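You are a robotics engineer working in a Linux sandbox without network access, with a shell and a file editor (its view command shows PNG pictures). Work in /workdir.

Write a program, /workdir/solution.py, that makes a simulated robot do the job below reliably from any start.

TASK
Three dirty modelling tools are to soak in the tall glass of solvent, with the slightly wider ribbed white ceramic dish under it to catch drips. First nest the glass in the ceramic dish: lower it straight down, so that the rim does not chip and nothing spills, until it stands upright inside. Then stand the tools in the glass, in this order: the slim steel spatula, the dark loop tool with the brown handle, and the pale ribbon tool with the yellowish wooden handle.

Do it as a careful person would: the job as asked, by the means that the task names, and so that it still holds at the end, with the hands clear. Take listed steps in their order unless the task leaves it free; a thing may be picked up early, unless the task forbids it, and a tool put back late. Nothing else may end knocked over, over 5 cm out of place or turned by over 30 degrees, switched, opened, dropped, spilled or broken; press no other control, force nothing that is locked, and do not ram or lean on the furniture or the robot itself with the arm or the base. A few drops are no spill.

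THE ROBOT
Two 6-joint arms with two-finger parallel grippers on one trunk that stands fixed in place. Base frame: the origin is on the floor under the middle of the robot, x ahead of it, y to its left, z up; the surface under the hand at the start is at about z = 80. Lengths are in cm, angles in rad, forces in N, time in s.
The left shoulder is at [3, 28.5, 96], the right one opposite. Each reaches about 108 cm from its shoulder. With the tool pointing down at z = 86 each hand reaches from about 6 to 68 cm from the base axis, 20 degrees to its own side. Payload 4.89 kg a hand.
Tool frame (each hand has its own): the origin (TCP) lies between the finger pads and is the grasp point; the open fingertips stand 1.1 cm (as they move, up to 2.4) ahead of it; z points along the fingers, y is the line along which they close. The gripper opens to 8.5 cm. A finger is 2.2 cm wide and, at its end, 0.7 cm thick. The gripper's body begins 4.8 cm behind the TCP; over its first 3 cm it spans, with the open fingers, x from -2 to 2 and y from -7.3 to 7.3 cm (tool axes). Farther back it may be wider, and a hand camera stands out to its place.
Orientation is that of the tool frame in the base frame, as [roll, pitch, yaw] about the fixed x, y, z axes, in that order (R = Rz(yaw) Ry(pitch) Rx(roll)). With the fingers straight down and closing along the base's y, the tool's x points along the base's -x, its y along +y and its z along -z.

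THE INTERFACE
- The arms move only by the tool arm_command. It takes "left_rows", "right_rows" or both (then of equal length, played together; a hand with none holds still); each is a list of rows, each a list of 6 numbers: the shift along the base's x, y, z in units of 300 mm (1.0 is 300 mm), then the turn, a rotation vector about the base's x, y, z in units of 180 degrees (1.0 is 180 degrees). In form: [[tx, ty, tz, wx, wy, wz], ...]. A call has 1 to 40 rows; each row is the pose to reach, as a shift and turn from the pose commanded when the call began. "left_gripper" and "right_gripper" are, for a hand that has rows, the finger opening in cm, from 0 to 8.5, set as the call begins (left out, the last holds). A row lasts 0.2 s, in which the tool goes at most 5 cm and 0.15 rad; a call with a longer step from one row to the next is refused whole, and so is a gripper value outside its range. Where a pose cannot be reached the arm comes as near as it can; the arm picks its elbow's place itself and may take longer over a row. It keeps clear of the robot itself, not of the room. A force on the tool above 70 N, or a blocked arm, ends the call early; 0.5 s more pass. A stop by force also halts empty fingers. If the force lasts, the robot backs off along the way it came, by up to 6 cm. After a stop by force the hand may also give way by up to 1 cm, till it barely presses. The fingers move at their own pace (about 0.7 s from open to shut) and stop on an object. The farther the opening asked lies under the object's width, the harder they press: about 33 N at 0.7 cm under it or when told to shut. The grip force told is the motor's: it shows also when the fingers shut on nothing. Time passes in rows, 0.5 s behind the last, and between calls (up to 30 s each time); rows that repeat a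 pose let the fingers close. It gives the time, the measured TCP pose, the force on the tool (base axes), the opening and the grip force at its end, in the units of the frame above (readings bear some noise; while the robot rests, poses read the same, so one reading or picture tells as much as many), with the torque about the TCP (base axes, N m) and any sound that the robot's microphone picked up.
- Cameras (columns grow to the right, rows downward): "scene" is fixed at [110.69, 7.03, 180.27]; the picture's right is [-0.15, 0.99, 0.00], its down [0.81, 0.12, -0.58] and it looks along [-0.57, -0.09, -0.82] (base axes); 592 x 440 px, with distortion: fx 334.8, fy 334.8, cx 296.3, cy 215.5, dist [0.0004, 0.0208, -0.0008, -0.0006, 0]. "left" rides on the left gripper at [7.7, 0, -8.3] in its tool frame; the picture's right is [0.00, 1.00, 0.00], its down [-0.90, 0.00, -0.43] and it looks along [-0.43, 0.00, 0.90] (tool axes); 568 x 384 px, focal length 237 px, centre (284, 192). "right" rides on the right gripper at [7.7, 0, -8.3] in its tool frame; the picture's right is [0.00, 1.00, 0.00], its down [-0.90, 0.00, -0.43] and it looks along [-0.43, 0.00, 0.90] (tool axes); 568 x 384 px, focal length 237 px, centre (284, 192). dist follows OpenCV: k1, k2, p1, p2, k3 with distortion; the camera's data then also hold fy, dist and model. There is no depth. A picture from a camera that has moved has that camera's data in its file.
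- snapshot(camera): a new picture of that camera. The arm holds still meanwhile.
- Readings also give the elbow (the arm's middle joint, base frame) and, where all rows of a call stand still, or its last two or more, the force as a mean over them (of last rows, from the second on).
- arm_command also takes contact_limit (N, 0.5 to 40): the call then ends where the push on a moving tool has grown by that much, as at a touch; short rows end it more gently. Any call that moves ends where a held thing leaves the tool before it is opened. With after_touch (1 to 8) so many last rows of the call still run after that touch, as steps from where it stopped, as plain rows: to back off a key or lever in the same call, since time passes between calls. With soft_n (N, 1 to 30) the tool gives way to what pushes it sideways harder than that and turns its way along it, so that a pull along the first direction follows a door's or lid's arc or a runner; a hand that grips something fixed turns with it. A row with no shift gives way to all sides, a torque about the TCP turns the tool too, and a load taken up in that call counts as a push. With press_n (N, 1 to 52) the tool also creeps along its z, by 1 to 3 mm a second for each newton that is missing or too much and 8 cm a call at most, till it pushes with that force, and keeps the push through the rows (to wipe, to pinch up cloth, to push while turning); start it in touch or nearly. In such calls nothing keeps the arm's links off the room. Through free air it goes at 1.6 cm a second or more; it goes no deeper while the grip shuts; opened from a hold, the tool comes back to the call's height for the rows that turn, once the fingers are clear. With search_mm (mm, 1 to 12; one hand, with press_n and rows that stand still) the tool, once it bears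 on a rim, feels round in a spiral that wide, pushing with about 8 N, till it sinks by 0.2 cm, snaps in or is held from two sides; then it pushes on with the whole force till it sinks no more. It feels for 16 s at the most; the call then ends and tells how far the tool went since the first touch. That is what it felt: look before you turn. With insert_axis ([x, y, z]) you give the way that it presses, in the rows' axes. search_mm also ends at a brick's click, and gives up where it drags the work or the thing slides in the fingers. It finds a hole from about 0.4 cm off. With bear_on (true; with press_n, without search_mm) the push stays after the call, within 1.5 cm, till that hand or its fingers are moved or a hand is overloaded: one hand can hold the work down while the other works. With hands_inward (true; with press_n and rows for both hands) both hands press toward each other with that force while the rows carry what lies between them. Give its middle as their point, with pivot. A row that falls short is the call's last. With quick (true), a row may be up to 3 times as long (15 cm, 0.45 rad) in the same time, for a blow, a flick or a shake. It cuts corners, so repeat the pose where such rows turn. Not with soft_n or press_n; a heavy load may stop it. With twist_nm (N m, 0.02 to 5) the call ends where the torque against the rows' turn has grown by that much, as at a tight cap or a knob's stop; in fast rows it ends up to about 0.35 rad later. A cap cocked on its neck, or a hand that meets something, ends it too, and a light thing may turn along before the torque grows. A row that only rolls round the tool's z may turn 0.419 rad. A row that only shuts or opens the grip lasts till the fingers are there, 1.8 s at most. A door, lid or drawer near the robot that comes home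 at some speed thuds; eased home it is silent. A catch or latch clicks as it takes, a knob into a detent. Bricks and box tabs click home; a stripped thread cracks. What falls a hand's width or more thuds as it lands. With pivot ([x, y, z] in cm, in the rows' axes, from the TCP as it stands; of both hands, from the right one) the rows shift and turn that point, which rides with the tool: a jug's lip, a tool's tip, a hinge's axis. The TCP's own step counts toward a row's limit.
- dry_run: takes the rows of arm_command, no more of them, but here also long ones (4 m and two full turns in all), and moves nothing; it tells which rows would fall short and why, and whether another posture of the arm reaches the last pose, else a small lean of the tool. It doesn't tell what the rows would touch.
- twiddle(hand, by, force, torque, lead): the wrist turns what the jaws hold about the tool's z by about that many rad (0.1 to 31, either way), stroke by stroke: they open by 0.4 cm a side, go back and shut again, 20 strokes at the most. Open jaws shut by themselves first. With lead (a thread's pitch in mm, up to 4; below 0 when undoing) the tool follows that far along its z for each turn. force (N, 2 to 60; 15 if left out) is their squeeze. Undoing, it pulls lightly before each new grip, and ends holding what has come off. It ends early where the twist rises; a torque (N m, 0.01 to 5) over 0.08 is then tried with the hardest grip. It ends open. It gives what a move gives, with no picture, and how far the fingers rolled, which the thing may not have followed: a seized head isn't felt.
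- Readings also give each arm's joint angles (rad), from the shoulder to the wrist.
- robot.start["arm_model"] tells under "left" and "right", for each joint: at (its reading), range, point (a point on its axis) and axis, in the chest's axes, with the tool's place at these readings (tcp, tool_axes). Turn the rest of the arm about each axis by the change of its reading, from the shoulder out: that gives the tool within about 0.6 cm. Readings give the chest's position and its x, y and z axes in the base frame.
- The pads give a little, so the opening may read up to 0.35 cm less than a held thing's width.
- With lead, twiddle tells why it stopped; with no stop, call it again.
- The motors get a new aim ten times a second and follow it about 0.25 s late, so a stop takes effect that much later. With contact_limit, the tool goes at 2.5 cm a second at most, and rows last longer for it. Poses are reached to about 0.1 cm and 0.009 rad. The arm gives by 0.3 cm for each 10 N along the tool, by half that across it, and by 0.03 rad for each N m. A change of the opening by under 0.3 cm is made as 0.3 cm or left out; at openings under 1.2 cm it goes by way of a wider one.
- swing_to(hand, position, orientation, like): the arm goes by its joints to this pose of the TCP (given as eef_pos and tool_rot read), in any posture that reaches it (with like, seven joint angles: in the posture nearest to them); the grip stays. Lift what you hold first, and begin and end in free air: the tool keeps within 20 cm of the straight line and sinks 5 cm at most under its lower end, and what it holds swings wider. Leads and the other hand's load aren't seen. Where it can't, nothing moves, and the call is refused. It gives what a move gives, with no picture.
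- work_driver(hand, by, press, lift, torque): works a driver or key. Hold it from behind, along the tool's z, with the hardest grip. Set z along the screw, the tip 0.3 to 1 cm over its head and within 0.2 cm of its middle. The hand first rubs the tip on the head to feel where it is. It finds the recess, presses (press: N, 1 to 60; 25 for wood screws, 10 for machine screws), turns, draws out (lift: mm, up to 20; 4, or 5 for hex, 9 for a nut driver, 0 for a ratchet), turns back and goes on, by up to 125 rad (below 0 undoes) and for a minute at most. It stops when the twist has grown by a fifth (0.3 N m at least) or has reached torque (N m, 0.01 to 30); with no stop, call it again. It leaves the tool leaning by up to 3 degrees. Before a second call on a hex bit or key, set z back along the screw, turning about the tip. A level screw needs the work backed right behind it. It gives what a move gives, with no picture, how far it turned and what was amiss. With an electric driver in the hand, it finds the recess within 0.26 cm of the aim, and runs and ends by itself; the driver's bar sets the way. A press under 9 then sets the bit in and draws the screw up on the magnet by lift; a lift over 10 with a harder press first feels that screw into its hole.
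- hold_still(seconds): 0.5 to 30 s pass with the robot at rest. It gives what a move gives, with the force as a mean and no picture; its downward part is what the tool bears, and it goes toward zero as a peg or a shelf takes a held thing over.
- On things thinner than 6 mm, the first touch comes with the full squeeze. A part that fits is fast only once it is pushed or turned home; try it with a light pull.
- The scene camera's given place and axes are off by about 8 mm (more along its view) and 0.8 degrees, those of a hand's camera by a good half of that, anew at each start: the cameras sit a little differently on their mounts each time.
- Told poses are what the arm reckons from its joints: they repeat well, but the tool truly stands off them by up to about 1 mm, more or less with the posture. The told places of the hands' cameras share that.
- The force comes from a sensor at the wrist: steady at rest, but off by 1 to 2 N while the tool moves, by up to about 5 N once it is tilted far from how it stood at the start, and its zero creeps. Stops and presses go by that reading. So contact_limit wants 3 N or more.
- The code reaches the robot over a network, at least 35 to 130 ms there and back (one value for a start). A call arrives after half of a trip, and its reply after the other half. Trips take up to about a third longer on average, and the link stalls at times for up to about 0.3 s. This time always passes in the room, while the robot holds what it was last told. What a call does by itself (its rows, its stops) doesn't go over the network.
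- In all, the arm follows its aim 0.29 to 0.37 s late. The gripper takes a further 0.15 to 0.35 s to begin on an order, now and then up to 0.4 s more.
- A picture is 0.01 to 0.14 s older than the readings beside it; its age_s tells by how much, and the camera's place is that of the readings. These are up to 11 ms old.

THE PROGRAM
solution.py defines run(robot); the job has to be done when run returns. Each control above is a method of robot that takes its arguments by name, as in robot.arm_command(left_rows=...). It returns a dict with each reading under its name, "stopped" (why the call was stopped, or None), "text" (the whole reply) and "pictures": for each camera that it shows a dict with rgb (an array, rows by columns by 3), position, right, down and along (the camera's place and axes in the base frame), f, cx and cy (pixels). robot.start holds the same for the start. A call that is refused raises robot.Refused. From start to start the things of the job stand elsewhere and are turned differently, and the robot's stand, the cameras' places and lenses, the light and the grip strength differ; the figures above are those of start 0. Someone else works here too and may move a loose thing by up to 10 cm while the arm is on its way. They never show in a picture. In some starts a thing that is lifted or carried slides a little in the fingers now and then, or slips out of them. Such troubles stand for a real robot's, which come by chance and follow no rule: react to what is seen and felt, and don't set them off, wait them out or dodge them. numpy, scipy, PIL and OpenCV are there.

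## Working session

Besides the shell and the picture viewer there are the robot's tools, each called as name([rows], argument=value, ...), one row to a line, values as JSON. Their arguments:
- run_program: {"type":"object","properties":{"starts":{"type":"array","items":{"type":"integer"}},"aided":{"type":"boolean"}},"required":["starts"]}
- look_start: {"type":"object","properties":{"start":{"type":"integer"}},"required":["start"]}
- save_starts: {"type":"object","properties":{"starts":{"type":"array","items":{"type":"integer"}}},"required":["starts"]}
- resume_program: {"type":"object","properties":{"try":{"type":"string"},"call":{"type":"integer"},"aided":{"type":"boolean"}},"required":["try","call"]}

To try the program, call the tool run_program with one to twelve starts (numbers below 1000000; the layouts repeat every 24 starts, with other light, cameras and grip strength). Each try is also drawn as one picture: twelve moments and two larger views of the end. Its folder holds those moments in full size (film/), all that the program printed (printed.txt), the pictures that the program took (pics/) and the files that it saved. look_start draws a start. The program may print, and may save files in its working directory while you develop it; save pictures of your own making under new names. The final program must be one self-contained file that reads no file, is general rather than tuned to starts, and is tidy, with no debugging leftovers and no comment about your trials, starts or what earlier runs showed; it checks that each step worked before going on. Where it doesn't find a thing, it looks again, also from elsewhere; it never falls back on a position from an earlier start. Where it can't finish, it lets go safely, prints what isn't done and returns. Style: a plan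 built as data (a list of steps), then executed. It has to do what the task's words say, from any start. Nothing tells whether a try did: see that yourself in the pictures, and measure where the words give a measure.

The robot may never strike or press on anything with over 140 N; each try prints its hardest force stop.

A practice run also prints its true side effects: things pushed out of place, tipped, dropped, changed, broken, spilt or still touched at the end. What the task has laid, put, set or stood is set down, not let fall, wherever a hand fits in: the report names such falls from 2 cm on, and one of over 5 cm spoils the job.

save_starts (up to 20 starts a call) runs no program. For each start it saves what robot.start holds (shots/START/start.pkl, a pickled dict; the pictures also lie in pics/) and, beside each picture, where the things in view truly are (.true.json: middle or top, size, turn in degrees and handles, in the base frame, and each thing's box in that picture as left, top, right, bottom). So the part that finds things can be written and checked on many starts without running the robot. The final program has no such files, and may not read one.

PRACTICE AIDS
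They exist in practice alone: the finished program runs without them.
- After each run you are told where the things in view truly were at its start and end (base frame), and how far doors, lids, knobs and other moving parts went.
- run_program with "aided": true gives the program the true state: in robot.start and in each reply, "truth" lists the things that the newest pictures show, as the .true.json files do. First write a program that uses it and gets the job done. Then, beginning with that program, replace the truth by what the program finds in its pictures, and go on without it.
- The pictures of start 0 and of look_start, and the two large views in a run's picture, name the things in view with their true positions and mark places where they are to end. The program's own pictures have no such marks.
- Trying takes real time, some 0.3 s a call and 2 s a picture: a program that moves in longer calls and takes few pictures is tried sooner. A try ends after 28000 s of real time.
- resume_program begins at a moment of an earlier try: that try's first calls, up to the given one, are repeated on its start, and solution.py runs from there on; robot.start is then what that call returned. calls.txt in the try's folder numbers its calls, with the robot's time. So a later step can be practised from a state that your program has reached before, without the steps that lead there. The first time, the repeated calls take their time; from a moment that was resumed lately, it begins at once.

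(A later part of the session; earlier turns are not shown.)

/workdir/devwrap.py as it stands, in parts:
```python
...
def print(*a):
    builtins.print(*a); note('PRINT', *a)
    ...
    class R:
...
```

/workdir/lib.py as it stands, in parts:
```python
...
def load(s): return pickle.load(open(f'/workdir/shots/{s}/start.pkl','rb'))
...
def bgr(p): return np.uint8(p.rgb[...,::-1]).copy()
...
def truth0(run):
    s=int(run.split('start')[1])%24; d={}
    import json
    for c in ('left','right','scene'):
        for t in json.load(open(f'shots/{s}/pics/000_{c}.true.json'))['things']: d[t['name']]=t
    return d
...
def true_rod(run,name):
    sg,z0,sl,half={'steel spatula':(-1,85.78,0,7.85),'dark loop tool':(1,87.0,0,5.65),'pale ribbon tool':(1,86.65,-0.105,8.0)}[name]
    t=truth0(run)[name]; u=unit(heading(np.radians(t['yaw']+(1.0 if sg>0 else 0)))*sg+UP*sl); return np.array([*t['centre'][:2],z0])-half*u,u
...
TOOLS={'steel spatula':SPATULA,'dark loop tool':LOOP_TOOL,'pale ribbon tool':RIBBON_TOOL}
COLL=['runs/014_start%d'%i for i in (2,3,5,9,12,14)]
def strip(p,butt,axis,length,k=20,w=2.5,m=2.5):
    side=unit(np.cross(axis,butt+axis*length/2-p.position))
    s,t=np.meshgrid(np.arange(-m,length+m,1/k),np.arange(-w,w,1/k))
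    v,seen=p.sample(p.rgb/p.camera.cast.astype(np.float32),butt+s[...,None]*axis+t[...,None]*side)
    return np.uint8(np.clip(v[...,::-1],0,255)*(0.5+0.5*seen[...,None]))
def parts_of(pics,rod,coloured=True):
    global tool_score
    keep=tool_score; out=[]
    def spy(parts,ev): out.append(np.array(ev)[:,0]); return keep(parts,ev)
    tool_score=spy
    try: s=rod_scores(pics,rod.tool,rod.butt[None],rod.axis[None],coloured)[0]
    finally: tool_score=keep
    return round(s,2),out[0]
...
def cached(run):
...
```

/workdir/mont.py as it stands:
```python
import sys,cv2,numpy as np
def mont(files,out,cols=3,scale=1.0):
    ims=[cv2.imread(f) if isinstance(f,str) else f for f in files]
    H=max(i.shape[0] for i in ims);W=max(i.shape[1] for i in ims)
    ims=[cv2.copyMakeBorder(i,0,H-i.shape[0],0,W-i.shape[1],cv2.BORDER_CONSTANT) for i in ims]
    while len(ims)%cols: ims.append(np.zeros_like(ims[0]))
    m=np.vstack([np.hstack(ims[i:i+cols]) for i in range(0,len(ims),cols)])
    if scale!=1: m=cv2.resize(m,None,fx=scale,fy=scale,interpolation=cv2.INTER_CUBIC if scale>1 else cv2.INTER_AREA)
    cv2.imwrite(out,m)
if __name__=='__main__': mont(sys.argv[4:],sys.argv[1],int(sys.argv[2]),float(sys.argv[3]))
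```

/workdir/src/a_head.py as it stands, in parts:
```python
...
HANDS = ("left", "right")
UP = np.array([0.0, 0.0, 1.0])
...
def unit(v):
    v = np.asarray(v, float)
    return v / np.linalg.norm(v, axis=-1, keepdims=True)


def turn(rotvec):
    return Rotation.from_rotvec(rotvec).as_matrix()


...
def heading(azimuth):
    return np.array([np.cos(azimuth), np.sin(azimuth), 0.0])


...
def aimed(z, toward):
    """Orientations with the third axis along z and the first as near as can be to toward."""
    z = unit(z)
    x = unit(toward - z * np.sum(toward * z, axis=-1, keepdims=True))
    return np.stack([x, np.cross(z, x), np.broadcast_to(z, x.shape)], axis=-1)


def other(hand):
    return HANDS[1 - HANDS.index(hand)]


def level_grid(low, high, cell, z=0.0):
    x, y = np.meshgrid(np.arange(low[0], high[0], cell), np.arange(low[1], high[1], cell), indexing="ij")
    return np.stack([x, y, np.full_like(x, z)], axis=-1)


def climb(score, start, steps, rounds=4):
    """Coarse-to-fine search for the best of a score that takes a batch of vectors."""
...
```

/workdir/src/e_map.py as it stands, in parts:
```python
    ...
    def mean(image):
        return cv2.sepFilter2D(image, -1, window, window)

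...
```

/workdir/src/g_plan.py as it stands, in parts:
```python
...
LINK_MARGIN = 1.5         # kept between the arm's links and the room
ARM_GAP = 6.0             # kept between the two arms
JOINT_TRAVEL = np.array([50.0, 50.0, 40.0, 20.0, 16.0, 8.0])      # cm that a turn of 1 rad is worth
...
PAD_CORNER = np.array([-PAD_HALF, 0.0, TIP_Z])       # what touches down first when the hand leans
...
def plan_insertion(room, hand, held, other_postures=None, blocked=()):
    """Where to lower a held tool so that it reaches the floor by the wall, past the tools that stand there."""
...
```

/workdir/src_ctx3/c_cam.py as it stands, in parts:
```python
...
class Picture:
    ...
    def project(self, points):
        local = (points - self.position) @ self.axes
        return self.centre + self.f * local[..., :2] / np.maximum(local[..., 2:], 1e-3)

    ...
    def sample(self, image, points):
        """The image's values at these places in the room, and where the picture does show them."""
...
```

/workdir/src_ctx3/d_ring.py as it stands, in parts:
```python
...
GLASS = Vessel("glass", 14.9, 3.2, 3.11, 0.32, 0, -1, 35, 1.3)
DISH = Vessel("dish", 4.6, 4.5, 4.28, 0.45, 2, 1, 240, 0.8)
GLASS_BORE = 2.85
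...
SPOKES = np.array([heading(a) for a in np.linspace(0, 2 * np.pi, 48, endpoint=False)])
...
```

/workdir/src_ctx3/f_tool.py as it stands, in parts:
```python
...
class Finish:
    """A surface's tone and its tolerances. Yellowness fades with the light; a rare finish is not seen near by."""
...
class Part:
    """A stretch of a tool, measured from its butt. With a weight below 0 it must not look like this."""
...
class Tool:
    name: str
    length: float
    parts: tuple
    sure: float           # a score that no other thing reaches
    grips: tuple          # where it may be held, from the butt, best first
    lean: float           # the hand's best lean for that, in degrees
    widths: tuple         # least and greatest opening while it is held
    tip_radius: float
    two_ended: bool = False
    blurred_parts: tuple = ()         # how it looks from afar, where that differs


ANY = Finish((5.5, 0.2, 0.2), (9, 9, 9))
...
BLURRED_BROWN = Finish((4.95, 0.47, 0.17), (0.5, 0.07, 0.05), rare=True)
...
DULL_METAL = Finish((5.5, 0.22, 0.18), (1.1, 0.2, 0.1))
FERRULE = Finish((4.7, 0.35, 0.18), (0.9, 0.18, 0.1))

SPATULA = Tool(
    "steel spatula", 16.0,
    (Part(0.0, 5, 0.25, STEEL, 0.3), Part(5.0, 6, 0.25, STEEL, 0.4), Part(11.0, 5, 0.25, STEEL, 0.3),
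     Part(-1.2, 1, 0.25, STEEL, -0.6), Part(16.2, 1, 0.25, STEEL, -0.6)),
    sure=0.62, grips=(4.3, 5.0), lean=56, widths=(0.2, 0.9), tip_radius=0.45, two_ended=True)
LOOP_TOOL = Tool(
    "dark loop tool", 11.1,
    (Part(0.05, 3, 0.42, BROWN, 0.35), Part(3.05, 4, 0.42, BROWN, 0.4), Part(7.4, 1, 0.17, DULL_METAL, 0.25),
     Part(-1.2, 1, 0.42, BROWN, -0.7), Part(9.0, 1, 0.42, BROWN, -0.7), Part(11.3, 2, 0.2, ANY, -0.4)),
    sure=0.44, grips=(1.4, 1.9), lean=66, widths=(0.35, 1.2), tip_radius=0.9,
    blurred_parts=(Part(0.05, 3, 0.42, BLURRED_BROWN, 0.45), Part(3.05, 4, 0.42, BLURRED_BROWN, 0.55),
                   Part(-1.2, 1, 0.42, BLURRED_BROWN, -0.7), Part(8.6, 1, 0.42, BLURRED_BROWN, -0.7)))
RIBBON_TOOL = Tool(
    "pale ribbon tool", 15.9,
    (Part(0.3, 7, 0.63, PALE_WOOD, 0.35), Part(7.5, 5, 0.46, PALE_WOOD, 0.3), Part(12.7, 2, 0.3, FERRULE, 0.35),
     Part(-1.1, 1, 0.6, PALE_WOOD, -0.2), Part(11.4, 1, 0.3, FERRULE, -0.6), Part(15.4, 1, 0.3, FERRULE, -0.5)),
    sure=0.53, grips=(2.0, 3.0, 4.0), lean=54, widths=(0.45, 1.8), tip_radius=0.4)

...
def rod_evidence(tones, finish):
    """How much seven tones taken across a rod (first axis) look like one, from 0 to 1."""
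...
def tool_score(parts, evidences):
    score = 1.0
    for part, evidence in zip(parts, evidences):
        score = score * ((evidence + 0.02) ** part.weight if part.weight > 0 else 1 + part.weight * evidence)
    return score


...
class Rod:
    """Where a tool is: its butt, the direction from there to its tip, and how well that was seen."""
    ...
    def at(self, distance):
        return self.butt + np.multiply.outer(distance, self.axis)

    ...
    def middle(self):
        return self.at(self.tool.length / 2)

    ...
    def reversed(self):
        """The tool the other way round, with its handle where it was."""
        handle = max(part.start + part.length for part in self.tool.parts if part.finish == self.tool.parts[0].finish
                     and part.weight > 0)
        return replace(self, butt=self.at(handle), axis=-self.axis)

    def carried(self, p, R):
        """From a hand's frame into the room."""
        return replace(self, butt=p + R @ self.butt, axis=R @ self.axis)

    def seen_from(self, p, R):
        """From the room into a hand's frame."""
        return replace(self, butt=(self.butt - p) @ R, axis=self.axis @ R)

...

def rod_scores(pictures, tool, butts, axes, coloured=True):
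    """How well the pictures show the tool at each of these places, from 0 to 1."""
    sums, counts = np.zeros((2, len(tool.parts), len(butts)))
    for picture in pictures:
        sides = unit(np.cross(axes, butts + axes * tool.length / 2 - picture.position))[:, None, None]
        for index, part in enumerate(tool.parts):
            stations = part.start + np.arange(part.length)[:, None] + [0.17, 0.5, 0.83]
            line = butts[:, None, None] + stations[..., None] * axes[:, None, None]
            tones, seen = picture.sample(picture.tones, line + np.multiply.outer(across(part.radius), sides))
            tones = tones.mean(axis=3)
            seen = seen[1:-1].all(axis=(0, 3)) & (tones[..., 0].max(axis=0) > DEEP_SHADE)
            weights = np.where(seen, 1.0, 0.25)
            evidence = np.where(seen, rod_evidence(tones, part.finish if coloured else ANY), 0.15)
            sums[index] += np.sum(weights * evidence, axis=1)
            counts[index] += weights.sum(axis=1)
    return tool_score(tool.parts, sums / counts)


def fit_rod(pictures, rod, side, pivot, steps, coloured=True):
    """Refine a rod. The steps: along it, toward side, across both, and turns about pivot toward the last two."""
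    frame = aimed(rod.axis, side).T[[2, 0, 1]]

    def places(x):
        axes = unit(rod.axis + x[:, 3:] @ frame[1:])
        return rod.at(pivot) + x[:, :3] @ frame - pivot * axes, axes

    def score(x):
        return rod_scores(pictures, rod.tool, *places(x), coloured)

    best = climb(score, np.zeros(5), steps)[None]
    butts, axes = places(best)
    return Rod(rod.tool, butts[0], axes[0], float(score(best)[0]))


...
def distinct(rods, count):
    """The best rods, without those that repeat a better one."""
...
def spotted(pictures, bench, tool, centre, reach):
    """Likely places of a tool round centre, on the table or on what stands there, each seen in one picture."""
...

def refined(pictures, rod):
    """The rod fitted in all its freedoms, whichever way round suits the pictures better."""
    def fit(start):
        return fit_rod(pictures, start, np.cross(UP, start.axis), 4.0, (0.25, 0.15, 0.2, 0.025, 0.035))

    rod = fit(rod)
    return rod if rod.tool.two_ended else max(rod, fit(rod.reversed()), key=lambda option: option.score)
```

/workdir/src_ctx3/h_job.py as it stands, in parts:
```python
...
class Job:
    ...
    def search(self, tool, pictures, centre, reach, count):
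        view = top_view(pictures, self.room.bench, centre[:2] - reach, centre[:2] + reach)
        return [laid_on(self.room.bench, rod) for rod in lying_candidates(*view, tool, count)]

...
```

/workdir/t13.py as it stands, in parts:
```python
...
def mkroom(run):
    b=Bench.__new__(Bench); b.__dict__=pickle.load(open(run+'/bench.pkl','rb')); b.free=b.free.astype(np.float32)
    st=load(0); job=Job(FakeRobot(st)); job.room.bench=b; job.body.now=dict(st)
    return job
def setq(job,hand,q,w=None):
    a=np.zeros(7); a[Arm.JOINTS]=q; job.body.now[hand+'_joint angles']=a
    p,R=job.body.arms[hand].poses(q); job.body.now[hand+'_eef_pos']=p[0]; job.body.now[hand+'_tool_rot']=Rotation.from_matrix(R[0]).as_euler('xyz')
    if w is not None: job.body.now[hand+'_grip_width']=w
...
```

```bash
cd /workdir && sed -i 's/^ARM_GAP = 6.0 /ARM_GAP = 3.5 /' src/g_plan.py && cat > t15.py <<'EOF'
from t13 import *
import sys
job=mkroom('runs/015_start1'); room=job.room
HELD={SPATULA:Rod(SPATULA,np.array([-3.41,0,-1.16]),unit([9.68,0,12.74])),LOOP_TOOL:Rod(LOOP_TOOL,np.array([-1.44,0,.99]),unit([4.66,0,10.08])),RIBBON_TOOL:Rod(RIBBON_TOOL,np.array([-1.52,0,.24]),unit([8.12,0,13.67]))}
for s in range(int(sys.argv[1]),24,2):
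    d=truth0('start%d'%s)['spirit dish']['centre']; o=[]
    room.rims[GLASS]=np.array([*d[:2],95.7]); room.rims[DISH]=np.array([*d[:2],84.6])
    for tool,w in ((SPATULA,.53),(LOOP_TOOL,.76),(RIBBON_TOOL,1.32)):
        for hand in HANDS:
            for h in HANDS: setq(job,h,job.parked[h],w if h==hand else 8.5)
            try:
                I=plan_insertion(room,hand,HELD[tool],job.parked[other(hand)]); o.append('%s az%4d %4.1f'%(hand[0],np.degrees(np.arctan2(I.R[1,0],I.R[0,0])),I.least))
            except Failed as e: o.append(hand[0]+' ----------')
    print(s,d[:2],' | '.join(o))
EOF
(python3 t15.py 0 > o0.txt &  python3 t15.py 1 > o1.txt; wait); cat o0.txt o1.txt | sort -n
```

```text
0 [38.0, 6.3] l az  75 -0.2 | r az -75 -0.2 | l az  74  1.1 | r az -60  1.1 | l az  90 -1.5 | r az -75 -1.5
1 [27.1, 18.5] l az  75 -0.2 | r az -45 -0.2 | l az  74  1.1 | r az -60  1.1 | l az  90 -1.5 | r az -75 -1.5
2 [28.2, -19.2] l az  59 -0.2 | r az -75 -0.2 | l az  60  1.1 | r az -89  1.1 | l az  74 -1.5 | r az -74 -1.5
3 [26.4, 11.7] l az  59 -0.2 | r az -59 -0.2 | l az  44  1.1 | r az -89  1.1 | l az  74 -1.5 | r az -59 -1.5
4 [23.2, 5.1] l az  45 -0.2 | r az -60 -0.2 | l az  60  1.1 | r az -45  1.1 | l az  44 -1.5 | r az -45 -1.5
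5 [31.8, 2.5] l az  45 -0.2 | r az -60 -0.2 | l az  60  1.1 | r az -74  1.1 | l az  59 -1.5 | r az -76 -1.5
6 [26.6, 7.0] l az  59 -0.2 | r az -59 -0.2 | l az  75  1.1 | r az -60  1.1 | l az  59 -1.5 | r az -60 -1.5
7 [33.5, -3.6] l az  59 -0.2 | r az -59 -0.2 | l az  75  1.1 | r az -60  1.1 | l az  74 -1.5 | r az -60 -1.5
8 [26.0, 5.2] l az  74 -0.2 | r az -74 -0.2 | l az  59  1.1 | r az -60  1.1 | l az  60 -1.5 | r az -60 -1.5
9 [34.6, -1.8] l az  74 -0.2 | r az -74 -0.2 | l az  59  1.1 | r az -74  1.1 | l az  60 -1.5 | r az -74 -1.5
10 [28.7, 16.6] l az  75 -0.2 | r az -59 -0.2 | l az  59  1.1 | r az -60  1.1 | l az  75 -1.5 | r az -59 -1.5
11 [44.3, -10.1] l az  75 -0.2 | r az -89 -0.2 | l az  74  1.1 | r az -74  1.1 | l az  75 -1.5 | r az -89 -1.5
12 [30.5, 24.2] l az  74 -0.2 | r az -75 -0.2 | l az  90  1.1 | r az -59  1.1 | l az  89 -1.5 | r az -89 -1.5
13 [35.4, 10.3] l az  74 -0.2 | r az -75 -0.2 | l az  90  1.1 | r az -59  1.1 | l az  89 -1.5 | r az -89 -1.5
14 [27.2, 22.7] l az  59 -0.2 | r ---------- | l az  44  1.1 | r ---------- | l az  74 -1.5 | r ----------
15 [39.7, 19.6] l az 105 -0.2 | r az -90 -0.2 | l az  75  1.1 | r az -89  1.1 | l az  74 -1.5 | r az -90 -1.5
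16 [35.4, 3.2] l az  74 -0.2 | r az -75 -0.2 | l az  59  1.1 | r az -59  1.1 | l az  74 -1.5 | r az -89 -1.5
17 [24.0, 24.8] l az  60 -0.2 | r ---------- | l az  59  1.1 | r ---------- | l az  74 -1.5 | r ----------
18 [44.6, 0.1] l az  89 -0.2 | r az -74 -0.2 | l az  90  1.1 | r az -75  1.1 | l az  90 -1.5 | r az -90 -1.5
19 [22.9, -17.1] l az  59 -0.2 | r az -74 -0.2 | l az  60  1.1 | r az -75  1.1 | l az  60 -1.5 | r az -60 -1.5
20 [39.5, 10.4] l az  89 -0.2 | r az -74 -0.2 | l az  90  1.1 | r az -89  1.1 | l az  89 -1.5 | r az -89 -1.5
21 [30.2, 3.1] l az  59 -0.2 | r az -74 -0.2 | l az  60  1.1 | r az -60  1.1 | l az  44 -1.5 | r az -59 -1.5
22 [26.8, 0.1] l az  59 -0.2 | r az -60 -0.2 | l az  45  1.1 | r az -74  1.1 | l az  60 -1.5 | r az -60 -1.5
23 [30.5, 29.6] l az  74 -0.2 | r az -60 -0.2 | l az  74  1.1 | r az -29  1.1 | l az  75 -1.5 | r az -75 -1.5
```

```bash
cd /workdir && grep -n "  pic \|examine" runs/015_start0/log.txt | sed -n '/345  47/,$p' | head -0; awk '$1>345 && $1<415' runs/015_start0/log.txt | grep "pic " | cut -c1-120; cat > t16.py <<'EOF'
from lib import *
import sys
P,b=cached('runs/015_start0')
idx=[i for i,p in enumerate(P) if 345<p.now['t']<415]
a,u=true_rod('start0','dark loop tool'); T=Rod(LOOP_TOOL,a,u)
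T=fit_rod([P[i] for i in idx],T,np.cross(UP,u),4.,(.25,.15,.2,.025,.035)); print(T.butt,T.tip,T.score)
ims=[]
for i in idx:
    p=P[i]; d=p.position-T.middle
    r=fit_rod([p],T.reversed(),np.cross(UP,u),4.,(.25,.05,0,.01,0))
    print(i,np.round(np.linalg.norm(d)),unit(d),parts_of([p],T),parts_of([p],r))
    ims.append(strip(p,T.butt,T.axis,11.1,k=30,w=2,m=4))
cv2.imwrite('v/a.png',np.vstack([np.hstack(ims[i:i+2]) for i in range(0,len(ims)-1,2)]))
EOF
python3 t16.py
```

```text
  360  500     pic 62 call 152 left find_tool/examine [80.57 15.19 94.74]
  363  504     pic 63 call 154 left find_tool/examine [87.59 16.95 99.27]
  366  508     pic 64 call 156 left find_tool/examine [88.87 21.84 96.99]
  385  539     pic 65 call 158 left find_tool/examine [84.01 16.33 96.93]
  390  545     pic 66 call 160 left find_tool/examine [88.01 15.6  99.31]
  393  550     pic 67 call 162 left find_tool/examine [89.17 20.44 97.07]
  408  570     pic 68 call 165 left pick_up [88.24 21.   94.34]
  412  574     pic 69 call 167 left pick_up [90.16 15.75 90.98]
[90.46 14.77 86.77] [94.74  4.53 86.86] 0.4726271003850487
61 68.0 [-0.89 -0.21  0.39] (np.float64(0.22), array([0.14, 0.19, 0.41, 0.  , 0.  , 0.09])) (np.float64(0.22), array([0.13, 0.14, 0.66, 0.  , 0.01, 0.01]))
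62 23.0 [-0.55  0.03  0.83] (np.float64(0.5), array([0.48, 0.57, 0.59, 0.01, 0.01, 0.23])) (np.float64(0.53), array([0.57, 0.59, 0.48, 0.01, 0.  , 0.17]))
63 22.0 [-0.    0.09  1.  ] (np.float64(0.28), array([0.07, 0.5 , 0.67, 0.01, 0.02, 0.15])) (np.float64(0.31), array([0.5 , 0.29, 0.18, 0.03, 0.  , 0.08]))
64 24.0 [0.18 0.57 0.8 ] (np.float64(0.51), array([0.46, 0.59, 0.45, 0.01, 0.01, 0.03])) (np.float64(0.56), array([0.46, 0.52, 0.78, 0.01, 0.  , 0.04]))
65 22.0 [-0.56 -0.04  0.83] (np.float64(0.51), array([0.5 , 0.53, 0.53, 0.03, 0.02, 0.06])) (np.float64(0.53), array([0.54, 0.63, 0.42, 0.01, 0.01, 0.12]))
66 22.0 [0.02 0.02 1.  ] (np.float64(0.22), array([0.08, 0.26, 0.66, 0.09, 0.03, 0.04])) (np.float64(0.2), array([0.33, 0.13, 0.15, 0.03, 0.  , 0.04]))
67 23.0 [0.2  0.52 0.83] (np.float64(0.53), array([0.48, 0.61, 0.45, 0.01, 0.01, 0.02])) (np.float64(0.54), array([0.47, 0.49, 0.83, 0.01, 0.  , 0.11]))
68 25.0 [-0.25  0.62  0.75] (np.float64(0.69), array([0.69, 0.71, 0.66, 0.01, 0.01, 0.03])) (np.float64(0.6), array([0.4 , 0.76, 0.74, 0.02, 0.01, 0.06]))
69 19.0 [-0.24  0.54  0.81] (np.float64(0.59), array([0.48, 0.78, 0.77, 0.15, 0.01, 0.03])) (np.float64(0.46), array([0.78, 0.58, 0.22, 0.04, 0.06, 0.15]))
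```

View /workdir/v/a.png

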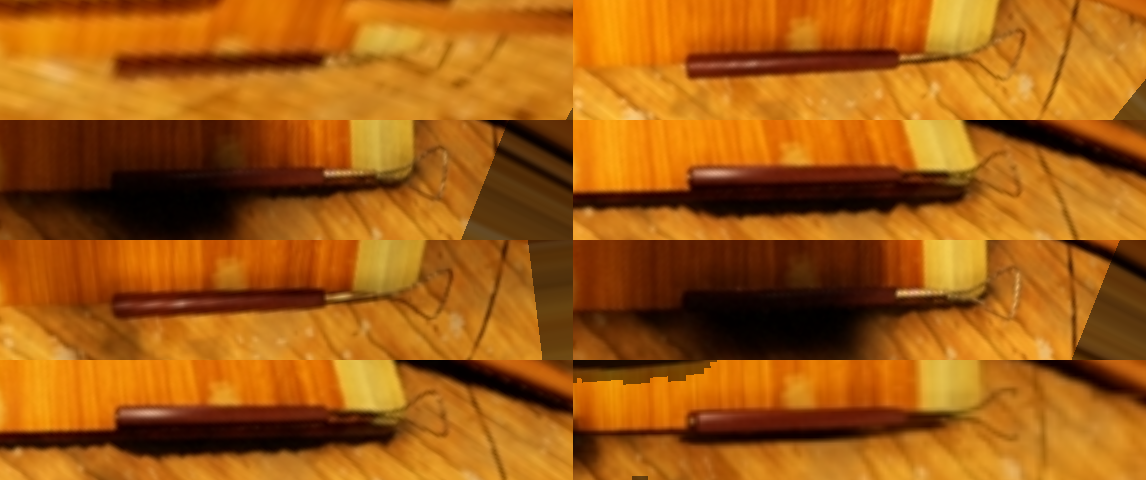

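```bash
cd /workdir && python3 - <<'EOF'
p='src/f_tool.py'; s=open(p).read()
s=s.replace('''    blurred_parts: tuple = ()         # how it looks from afar, where that differs
''','''    blurred_parts: tuple = ()         # how it looks from afar, where that differs
    wire: tuple = ()                  # the corners of a flat wire loop: from the butt, off the axis
''')
s=s.replace('''Part(8.6, 1, 0.42, BLURRED_BROWN, -0.7)))
''','''Part(8.6, 1, 0.42, BLURRED_BROWN, -0.7)),
    wire=((9.7, 0.3), (10.7, 0.85), (11.0, 0.6), (11.0, -0.6), (10.7, -0.85), (9.7, -0.3)))
''')
a=s.index('def refined(')
s=s[:a]+'''def wire_score(pictures, rod):
    """How well the pictures show the tool's wire loop at the rod's tip, however it is rolled, from 0 to 1."""
    frame, corners = aimed(rod.axis, UP).T, np.array(rod.tool.wire)
    starts, ends = corners[:-1:2], corners[1::2]
    marks = starts + np.linspace(0, 1, 5)[:, None, None] * (ends - starts)

    def score(x):
        spread = np.cos(x[:, 3:]) * frame[1] + np.sin(x[:, 3:]) * frame[0]
        planes = np.stack(np.broadcast_arrays(rod.axis, spread), axis=1)[:, None]
        points = (rod.butt + x[:, :3] @ frame)[:, None, None] + marks @ planes
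        total = 0
        for picture in pictures:
            flanks = 0.22 * unit(np.cross((ends - starts) @ planes, points - picture.position))
            tones, seen = picture.sample(picture.tones, np.array([points - flanks, points, points + flanks]))
            left, on, right = tones[..., 0]
            ridge = np.maximum(on - np.maximum(left, right), np.minimum(left, right) - on)
            total = total + (np.tanh(np.maximum(ridge, 0) / 0.12) * seen.all(axis=0)).mean(axis=1)
        return np.prod(total / len(pictures) + 0.02, axis=1) ** (1 / len(starts))

    return float(score(climb(score, np.zeros(4), (0.2, 0.2, 0.15, 0.6))[None])[0])


def refined(pictures, rod):
    """The rod fitted in all its freedoms, whichever way round suits the pictures better."""
    def fit(start):
        found = fit_rod(pictures, start, np.cross(UP, start.axis), 4.0, (0.25, 0.15, 0.2, 0.025, 0.035))
        return replace(found, score=found.score * (0.5 + wire_score(pictures, found))) if rod.tool.wire else found

    rod = fit(rod)
    return rod if rod.tool.two_ended else max(rod, fit(rod.reversed()), key=lambda option: option.score)
'''
open(p,'w').write(s)
EOF
cat > t16.py <<'EOF'
from lib import *
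def both(pics,T):
    o=[]
    for r in (T,T.reversed()):
        r=fit_rod(pics,r,np.cross(UP,r.axis),4.,(.25,.15,.2,.025,.035)); o.append('%.2f w%.2f'%(r.score,wire_score(pics,r)))
    return ' | '.join(o)
P,b=cached('runs/015_start0')
a,u=true_rod('start0','dark loop tool'); T=Rod(LOOP_TOOL,a,u)
for ix in ([62,63,64],[65,66,67],[62,64],[68],[69]): print(ix,both([P[i] for i in ix],T))
D=pickle.load(open('D.pkl','rb'))
for run in COLL:
    P,b=cached(run); a,u=true_rod(run,'dark loop tool'); T=Rod(LOOP_TOOL,a,u); o=[]
    for _,_,true,sc,butt,axis,score,ix in [d for d in D if d[0]==run and d[1]=='dark loop tool'][:4]:
        pics=[P[i] for i in ix]; c=butt+axis*5.5
        if np.linalg.norm((c-T.middle)[:2])<5: o.append('TRUE '+both(pics,T))
        else:
            r=max((refined(pics,r) for r in distinct(spotted(pics,b,LOOP_TOOL,c,13.),2)),key=lambda r:r.score); o.append('(%d,%d) %.2f w%.2f'%(*r.middle[:2],r.score,wire_score(pics,r)))
    print(run,' ;; '.join(o))
EOF
python3 t16.py
```

```text
[62, 63, 64] 0.49 w0.56 | 0.46 w0.53
[65, 66, 67] 0.48 w0.56 | 0.40 w0.31
[62, 64] 0.55 w0.71 | 0.54 w0.33
[68] 0.72 w0.61 | 0.66 w1.02
[69] 0.68 w0.76 | 0.49 w0.41
runs/014_start2 TRUE 0.43 w0.68 | 0.31 w0.35 ;; TRUE 0.63 w0.69 | 0.48 w0.42 ;; (90,-17) 0.49 w0.84 ;; (87,-17) 0.34 w0.44
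runs/014_start3 TRUE 0.41 w0.73 | 0.33 w0.66 ;; (90,-12) 0.52 w0.61 ;; (89,-12) 0.32 w0.59 ;; (88,-13) 0.27 w0.33
runs/014_start5 (90,-12) 0.45 w0.70 ;; (90,-12) 0.38 w0.55 ;; (86,-12) 0.38 w0.60 ;; TRUE 0.45 w0.74 | 0.42 w0.38
runs/014_start9 (77,-12) 0.33 w0.76 ;; TRUE 0.43 w0.72 | 0.37 w0.44 ;; TRUE 0.66 w0.79 | 0.54 w0.66 ;; (87,-17) 0.33 w0.45
runs/014_start12 TRUE 0.44 w0.86 | 0.36 w0.67 ;; (91,-17) 0.46 w0.65 ;; TRUE 0.63 w0.64 | 0.52 w0.47 ;; (83,-17) 0.29 w0.54
runs/014_start14 (77,-15) 0.23 w0.63 ;; (77,-7) 0.33 w0.64 ;; (81,-22) 0.30 w0.36 ;; TRUE 0.45 w0.68 | 0.32 w0.39
```

```bash
cd /workdir && sed -i 's/(0.2, 0.2, 0.15, 0.6))\[None\]/(0.1, 0.1, 0.12, 0.12))[None]/' src/f_tool.py && python3 t16.py
```

```text
[62, 63, 64] 0.49 w0.57 | 0.46 w0.26
[65, 66, 67] 0.48 w0.65 | 0.40 w0.24
[62, 64] 0.55 w0.70 | 0.54 w0.23
[68] 0.72 w0.62 | 0.66 w0.31
[69] 0.68 w0.74 | 0.49 w0.12
runs/014_start2 TRUE 0.43 w0.54 | 0.31 w0.26 ;; TRUE 0.63 w0.68 | 0.48 w0.34 ;; (90,-17) 0.36 w0.48 ;; (87,-17) 0.23 w0.13
runs/014_start3 TRUE 0.41 w0.73 | 0.33 w0.28 ;; (90,-12) 0.40 w0.36 ;; (89,-12) 0.32 w0.57 ;; (88,-13) 0.22 w0.16
runs/014_start5 (90,-12) 0.31 w0.32 ;; (86,-12) 0.27 w0.27 ;; (90,-12) 0.29 w0.23 ;; TRUE 0.45 w0.75 | 0.42 w0.29
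runs/014_start9 (77,-12) 0.22 w0.33 ;; TRUE 0.43 w0.72 | 0.37 w0.34 ;; TRUE 0.66 w0.78 | 0.54 w0.30 ;; (87,-17) 0.23 w0.16
runs/014_start12 TRUE 0.44 w0.58 | 0.36 w0.36 ;; (91,-17) 0.38 w0.45 ;; TRUE 0.63 w0.74 | 0.52 w0.37 ;; (83,-17) 0.25 w0.40
runs/014_start14 (77,-15) 0.19 w0.41 ;; (80,-5) 0.31 w0.70 ;; (87,-30) 0.27 w0.53 ;; TRUE 0.45 w0.69 | 0.32 w0.25
```

```bash
cd /workdir && cat > t17.py <<'EOF'
from lib import *
import sys
P,b=cached(sys.argv[1])
rim=np.array(P[-1].truth.get('tall glass',{'centre':[0,0,0]})['centre'])+UP*7.4
idx=[i for i,p in enumerate(P) if p.tag.endswith('check_standing')]
ims=[]
for i in idx:
    p=P[i]; c=p.project(rim-UP*5.5); print(i,p.hand,unit(p.position-rim),np.linalg.norm(p.position-rim).round())
    im=cv2.getRectSubPix(bgr(p),(110,150),tuple(map(float,c))); ims.append(cv2.resize(im,None,fx=2.3,fy=2.3,interpolation=cv2.INTER_CUBIC))
while len(ims)%5: ims.append(ims[0]*0)
cv2.imwrite('v/a.png',np.vstack([np.hstack(ims[i:i+5]) for i in range(0,len(ims),5)]))
EOF
python3 t17.py runs/015_start0
```

```text
59 left [ 0.56 -0.01  0.83] 22.0
60 left [-0.29  0.52  0.8 ] 22.0
61 left [-0.3  -0.51  0.8 ] 22.0
76 right [0.6  0.02 0.8 ] 22.0
77 right [-0.29  0.53  0.8 ] 22.0
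78 right [-0.32 -0.5   0.8 ] 21.0
90 left [ 0.59 -0.01  0.8 ] 22.0
91 left [-0.29  0.52  0.8 ] 22.0
92 left [-0.31 -0.51  0.8 ] 22.0
```

View /workdir/v/a.png

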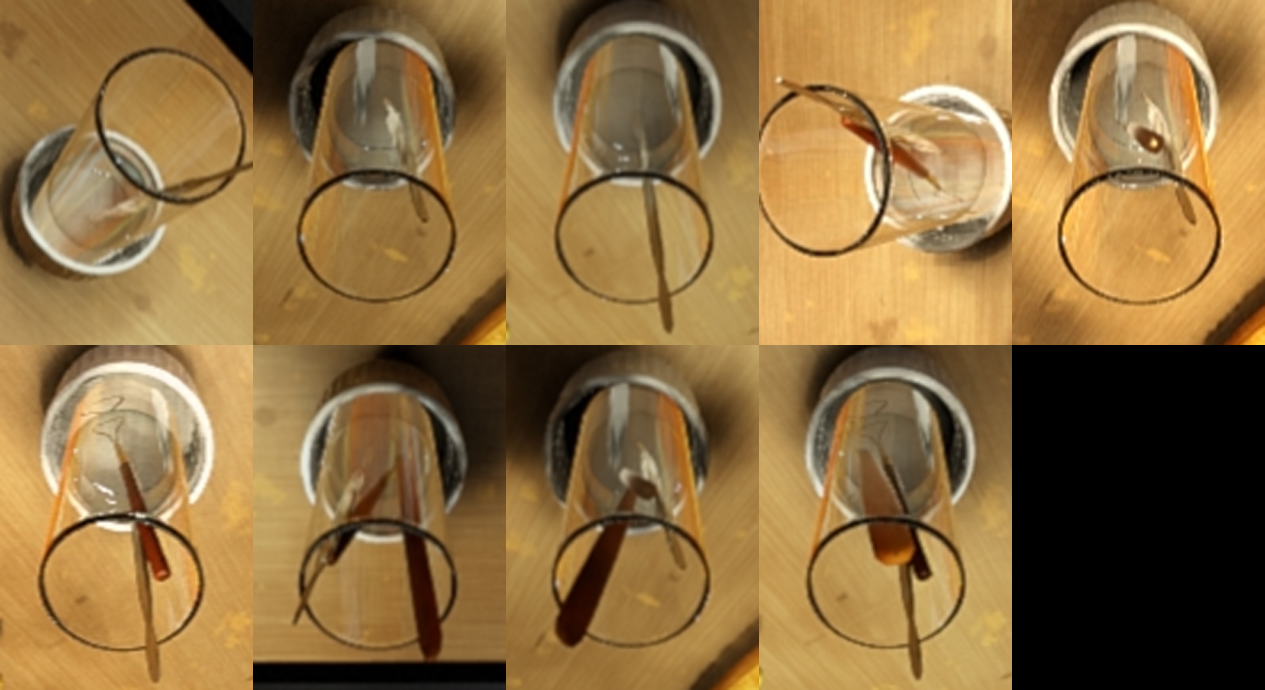

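```bash
cd /workdir && python3 - <<'EOF'
p='src/f_tool.py'; s=open(p).read()
s=s.replace('''def rod_scores(pictures, tool, butts, axes, coloured=True):
    """How well the pictures show the tool at each of these places, from 0 to 1."""
    sums, counts = np.zeros((2, len(tool.parts), len(butts)))
    for picture in pictures:
        sides = unit(np.cross(axes, butts + axes * tool.length / 2 - picture.position))[:, None, None]
        for index, part in enumerate(tool.parts):
''','''def rod_scores(pictures, tool, butts, axes, parts=()):
    """How well the pictures show the tool (or these parts for it) at each of these places, from 0 to 1."""
    parts = parts or tool.parts
    sums, counts = np.zeros((2, len(parts), len(butts)))
    for picture in pictures:
        sides = unit(np.cross(axes, butts + axes * tool.length / 2 - picture.position))[:, None, None]
        for index, part in enumerate(parts):
''')
s=s.replace('rod_evidence(tones, part.finish if coloured else ANY)','rod_evidence(tones, part.finish)')
s=s.replace('''    return tool_score(tool.parts, sums / counts)''','''    return tool_score(parts, sums / counts)''')
s=s.replace('def fit_rod(pictures, rod, side, pivot, steps, coloured=True):','def fit_rod(pictures, rod, side, pivot, steps, parts=()):')
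s=s.replace('*places(x), coloured)','*places(x), parts)')
s=s.replace('''    wire: tuple = ()                  # the corners of a flat wire loop: from the butt, off the axis
''','''    wire: tuple = ()                  # the corners of a flat wire loop: from the butt, off the axis
    held_parts: tuple = ()            # its outline where it hangs from the hand, in any light

    @property
    def standing_parts(self):
        """The outline of its upper end where it stands in the glass."""
        radius = self.parts[0].radius
        return Part(0.1, 3, radius, ANY, 0.5), Part(3.1, 4, radius, ANY, 0.5), Part(-1.4, 1, radius, ANY, -0.7)
''')
s+='''

def standing_in(pictures, rim, tools):
    """The places of these tools in the glass, each with its tip on the floor and its shaft by the wall."""
    depth = GLASS.height - GLASS.floor
    tips = level_grid((-2.4, -2.4), (2.5, 2.5), 0.6, -depth).reshape(-1, 3)
    tips = tips[np.linalg.norm(tips[:, :2], axis=1) < GLASS_BORE - 0.3]
    found = {}
    for tool in sorted(tools, key=lambda tool: -tool.parts[0].radius):
        rests = (GLASS_BORE - tool.parts[0].radius) * SPOKES + UP * min(0.0, tool.length - 0.3 - depth)
        axes = unit(tips[:, None] - rests).reshape(-1, 3)
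        butts = rim + np.repeat(tips, len(rests), axis=0) - tool.length * axes
        scores = rod_scores(pictures, tool, butts, axes, tool.standing_parts)
        for rod in found.values():
            apart = np.linalg.norm(np.cross((butts + np.multiply.outer([1, 5], axes)) - rod.butt, rod.axis), axis=-1)
            scores *= apart.mean(axis=0) > rod.tool.parts[0].radius + tool.parts[0].radius
        best = np.argmax(scores)
        found[tool] = fit_rod(pictures, Rod(tool, butts[best], axes[best]), heading(0), 2.0,
                              (0.15, 0.1, 0.1, 0.015, 0.015), tool.standing_parts)
    return found
'''
open(p,'w').write(s)
p='lib.py'; s=open(p).read()
s=s.replace("def parts_of(pics,rod,coloured=True)","def parts_of(pics,rod,coloured=())")
open(p,'w').write(s)
EOF
cat > t18.py <<'EOF'
from lib import *
import sys,time
for run in sys.argv[1:]:
    P,b=cached(run)
    sets=[]
    for i,p in enumerate(P):
        if p.tag.split('/')[-1] in('check_standing','check_nested','stands'):
            if sets and sets[-1][-1]==i-1 and len(sets[-1])<3: sets[-1].append(i)
            else: sets.append([i])
    for ix in sets:
        T={}
        for p in P[:ix[-1]+1]: T.update(p.truth)
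        rim=np.array(T['tall glass']['centre'])+UP*7.4; t=time.time(); pics=[P[i] for i in ix]
        present=[t for n,t in TOOLS.items() if np.linalg.norm(np.array(T[n]['centre'][:2])-rim[:2])<3]
        F=standing_in(pics,rim,present); o=['%s %.2f err %.1f'%(k.name[:5],r.score,np.linalg.norm(r.middle-T[k.name]['centre'])) for k,r in F.items()]
        nxt=[t for t in TOOLS.values() if t not in present][:1]
        if nxt: F=standing_in(pics,rim,present+nxt); o+=['|| ABSENT',nxt[0].name[:5]]+['%s %.2f'%(k.name[:5],r.score) for k,r in F.items()]
        print(run[5:],ix,' '.join(o))
EOF
python3 t18.py runs/015_start0 runs/015_start1
```

```text
015_start0 [41, 42] || ABSENT steel steel 0.51
015_start0 [59, 60, 61] steel 0.66 err 0.2 || ABSENT dark  dark  0.48 steel 0.62
015_start0 [76, 77, 78] dark  0.85 err 0.4 steel 0.64 err 0.5 || ABSENT pale  pale  0.54 dark  0.64 steel 0.55
015_start0 [90, 91, 92] pale  0.93 err 0.3 dark  0.71 err 0.8 steel 0.69 err 0.2
015_start1 [51, 52] || ABSENT steel steel 0.39
```

```bash
cd /workdir && cat > t19.py <<'EOF'
from lib import *
import sys
P,b=cached(sys.argv[1])
idx=[i for i,p in enumerate(P) if p.tag=='insert']
ims=[]
for i in idx[::4]+idx[1::4]+idx[3::4]:
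    p=P[i]; T={}
    for q in P[:i+2]: T.update(q.truth)
    c=max((np.array(T[n]['centre']) for n in TOOLS),key=lambda c:c[2]-100*(c[0]>50)); print(i,p.hand,unit(p.position-c),np.linalg.norm(p.position-c).round())
    im=cv2.getRectSubPix(bgr(p),(200,190),tuple(map(float,p.project(c)))); ims.append(cv2.resize(im,None,fx=2,fy=2,interpolation=cv2.INTER_CUBIC))
cv2.imwrite('v/a.png',np.vstack([np.hstack(ims[i:i+3]) for i in range(0,len(ims),3)]))
EOF
python3 t19.py runs/015_start0
```

```text
53 right [-0.02 -0.83  0.55] 15.0
70 left [0.01 0.72 0.7 ] 16.0
84 left [-0.56  0.47  0.68] 17.0
54 left [0.72 0.13 0.68] 29.0
71 right [ 0.65 -0.42  0.64] 29.0
85 right [-0.2  -0.73  0.65] 29.0
56 left [0.72 0.12 0.68] 29.0
73 right [ 0.64 -0.42  0.64] 29.0
87 right [-0.2  -0.73  0.65] 29.0
```

View /workdir/v/a.png

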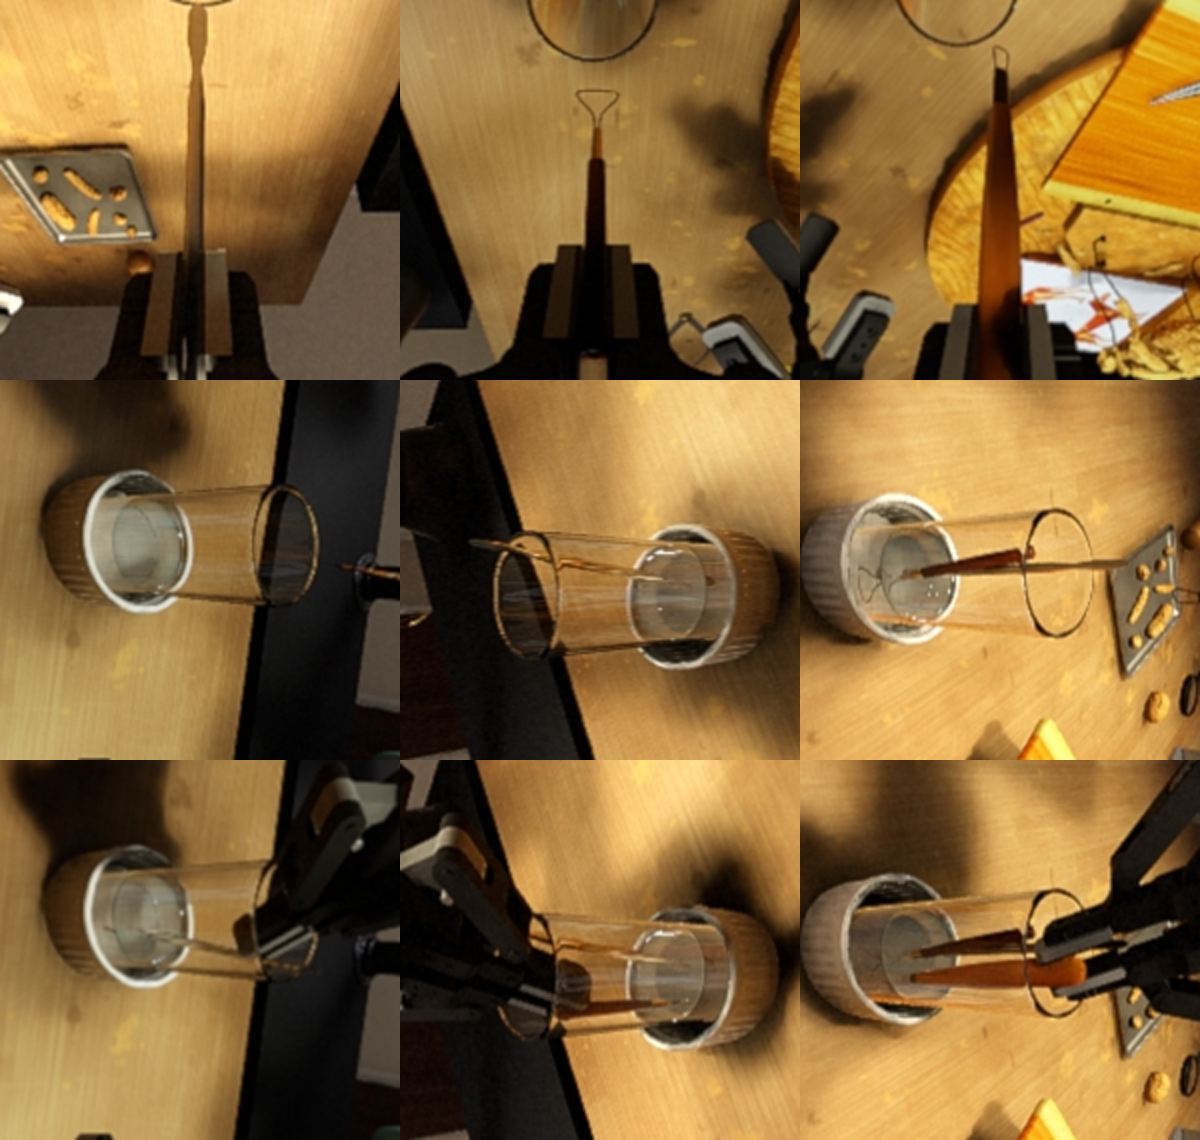

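```bash
cd /workdir && python3 - <<'EOF'
p='src/f_tool.py'; s=open(p).read()
s=s.replace('''FERRULE = Finish((4.7, 0.35, 0.18), (0.9, 0.18, 0.1))
''','''FERRULE = Finish((4.7, 0.35, 0.18), (0.9, 0.18, 0.1))
DARK = Finish((4.0, 0.4, 0.1), (0.9, 0.4, 0.2))
''')
s=s.replace('''widths=(0.2, 0.9), tip_radius=0.45, two_ended=True)''','''widths=(0.2, 0.9), tip_radius=0.45, two_ended=True,
    held_parts=(Part(6.0, 6, 0.25, ANY, 0.3), Part(12.0, 3, 0.3, ANY, 0.3), Part(14.9, 1, 0.25, ANY, 0.4),
                Part(16.1, 1, 0.25, ANY, -0.8)))''')
s=s.replace('''    wire=((9.7''','''    held_parts=(Part(3.0, 3, 0.42, DARK, 0.35), Part(6.0, 1, 0.42, DARK, 0.45), Part(7.3, 1, 0.17, ANY, 0.2),
                Part(7.2, 1, 0.42, DARK, -0.8), Part(9.7, 2, 0.42, ANY, -0.5)),
    wire=((9.7''')
s=s.replace('''widths=(0.45, 1.8), tip_radius=0.4)''','''widths=(0.45, 1.8), tip_radius=0.4,
    held_parts=(Part(4.5, 4, 0.6, ANY, 0.3), Part(8.5, 4, 0.45, ANY, 0.3), Part(13.6, 1, 0.3, DARK, 0.4),
                Part(14.8, 1, 0.3, DARK, -0.6), Part(16.0, 1, 0.3, ANY, -0.5)))''')
s+='''

def in_fingers(pictures, held, grip, p, R):
    """A held rod (in the hand's frame) as the pictures show it, in case it has slid or swung in the fingers."""
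    slides, swings = (part.reshape(-1, 1) for part in np.meshgrid(np.arange(-2, 2.1, 0.2), np.arange(-1.3, 0.4, 0.02)))
    axes = turn(swings * [0, 1, 0]) @ held.axis
    butts = held.at(grip) + (slides - grip) * axes
    scores = rod_scores(pictures, held.tool, p + butts @ R.T, axes @ R.T, held.tool.held_parts)
    best = np.argmax(scores * (0.75 + 0.25 / (1 + slides ** 2 + (swings / 0.1) ** 2)).ravel())
    rod = Rod(held.tool, butts[best], axes[best]).carried(p, R)
    return fit_rod(pictures, rod, R[:, 1], grip, (0, 0.05, 0, 0.01, 0), held.tool.held_parts).seen_from(p, R)
'''
open(p,'w').write(s)
EOF
cat > t20.py <<'EOF'
from lib import *
import sys,re
for run in sys.argv[1:]:
    P,b=cached(run); log=open(run+'/log.txt').read().split('\n')
    held=None; pics=[]
    for l in log:
        m=re.search(r'pick_up  -> Rod\((\w+).*butt \[(.*?)\] tip \[(.*?)\]',l)
        if m:
            tool=[t for n,t in TOOLS.items() if n.startswith(m[1])][0]; a,c=(np.array(x.split(),float) for x in m.groups()[1:]); held=Rod(tool,a,unit(c-a))
        m=re.search(r' pic (\d+) ',l)
        if m: pics.append(int(m[1]))
        if 'measure_held' in l:
            own,w=P[pics[-2]],P[pics[-1]]; T=dict(own.truth,**w.truth)[tool.name]
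            p=np.array(own.now[own.hand+'_eef_pos']); R=Rotation.from_euler('xyz',own.now[own.hand+'_tool_rot']).as_matrix()
            grip=(PAD_CORNER-held.butt)@held.axis; c=(np.array(T['centre'])-p)@R
            def d(r): 
                e=c-r.middle; return 'ang %.0f g %.1f err al %.1f ac %.1f y %.1f s %.2f'%(np.degrees(np.arctan2(r.axis[0],r.axis[2])),(PAD_CORNER-r.butt)@r.axis,e@r.axis,e@np.cross([0,1,0],r.axis),e[1],r.score)
            ax=turn([0,.5,0])@held.axis; off=Rod(tool,held.at(grip)-(grip+.7)*ax,ax)
            print(run[5:],tool.name[:5],'prior',d(held),'| both',d(in_fingers([own,w],held,grip,p,R)),'| own',d(in_fingers([own],held,grip,p,R)),'| off',d(in_fingers([own,w],off,grip+.7,p,R)))
EOF
python3 t20.py runs/015_start0
```

```text
015_start0 steel prior ang 37 g 4.2 err al -0.1 ac -0.1 y 0.1 s 0.00 | both ang 37 g 4.6 err al 0.3 ac -0.1 y 0.0 s 0.83 | own ang 36 g 4.4 err al 0.1 ac -0.0 y 0.0 s 0.84 | off ang 37 g 4.7 err al 0.4 ac -0.1 y 0.0 s 0.81
015_start0 dark  prior ang 25 g 1.4 err al -0.3 ac -0.0 y 0.0 s 0.00 | both ang 27 g 1.8 err al 0.1 ac -0.2 y 0.1 s 0.64 | own ang 27 g 1.8 err al 0.1 ac -0.2 y 0.1 s 0.80 | off ang 52 g 2.8 err al 0.8 ac -1.8 y 0.1 s 0.61
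015_start0 pale  prior ang 31 g 2.1 err al -0.0 ac -0.2 y -0.1 s 0.00 | both ang 32 g 2.3 err al 0.2 ac -0.3 y -0.0 s 0.80 | own ang 30 g 2.1 err al -0.0 ac -0.0 y -0.0 s 0.93 | off ang 32 g 2.4 err al 0.3 ac -0.3 y -0.0 s 0.79
```

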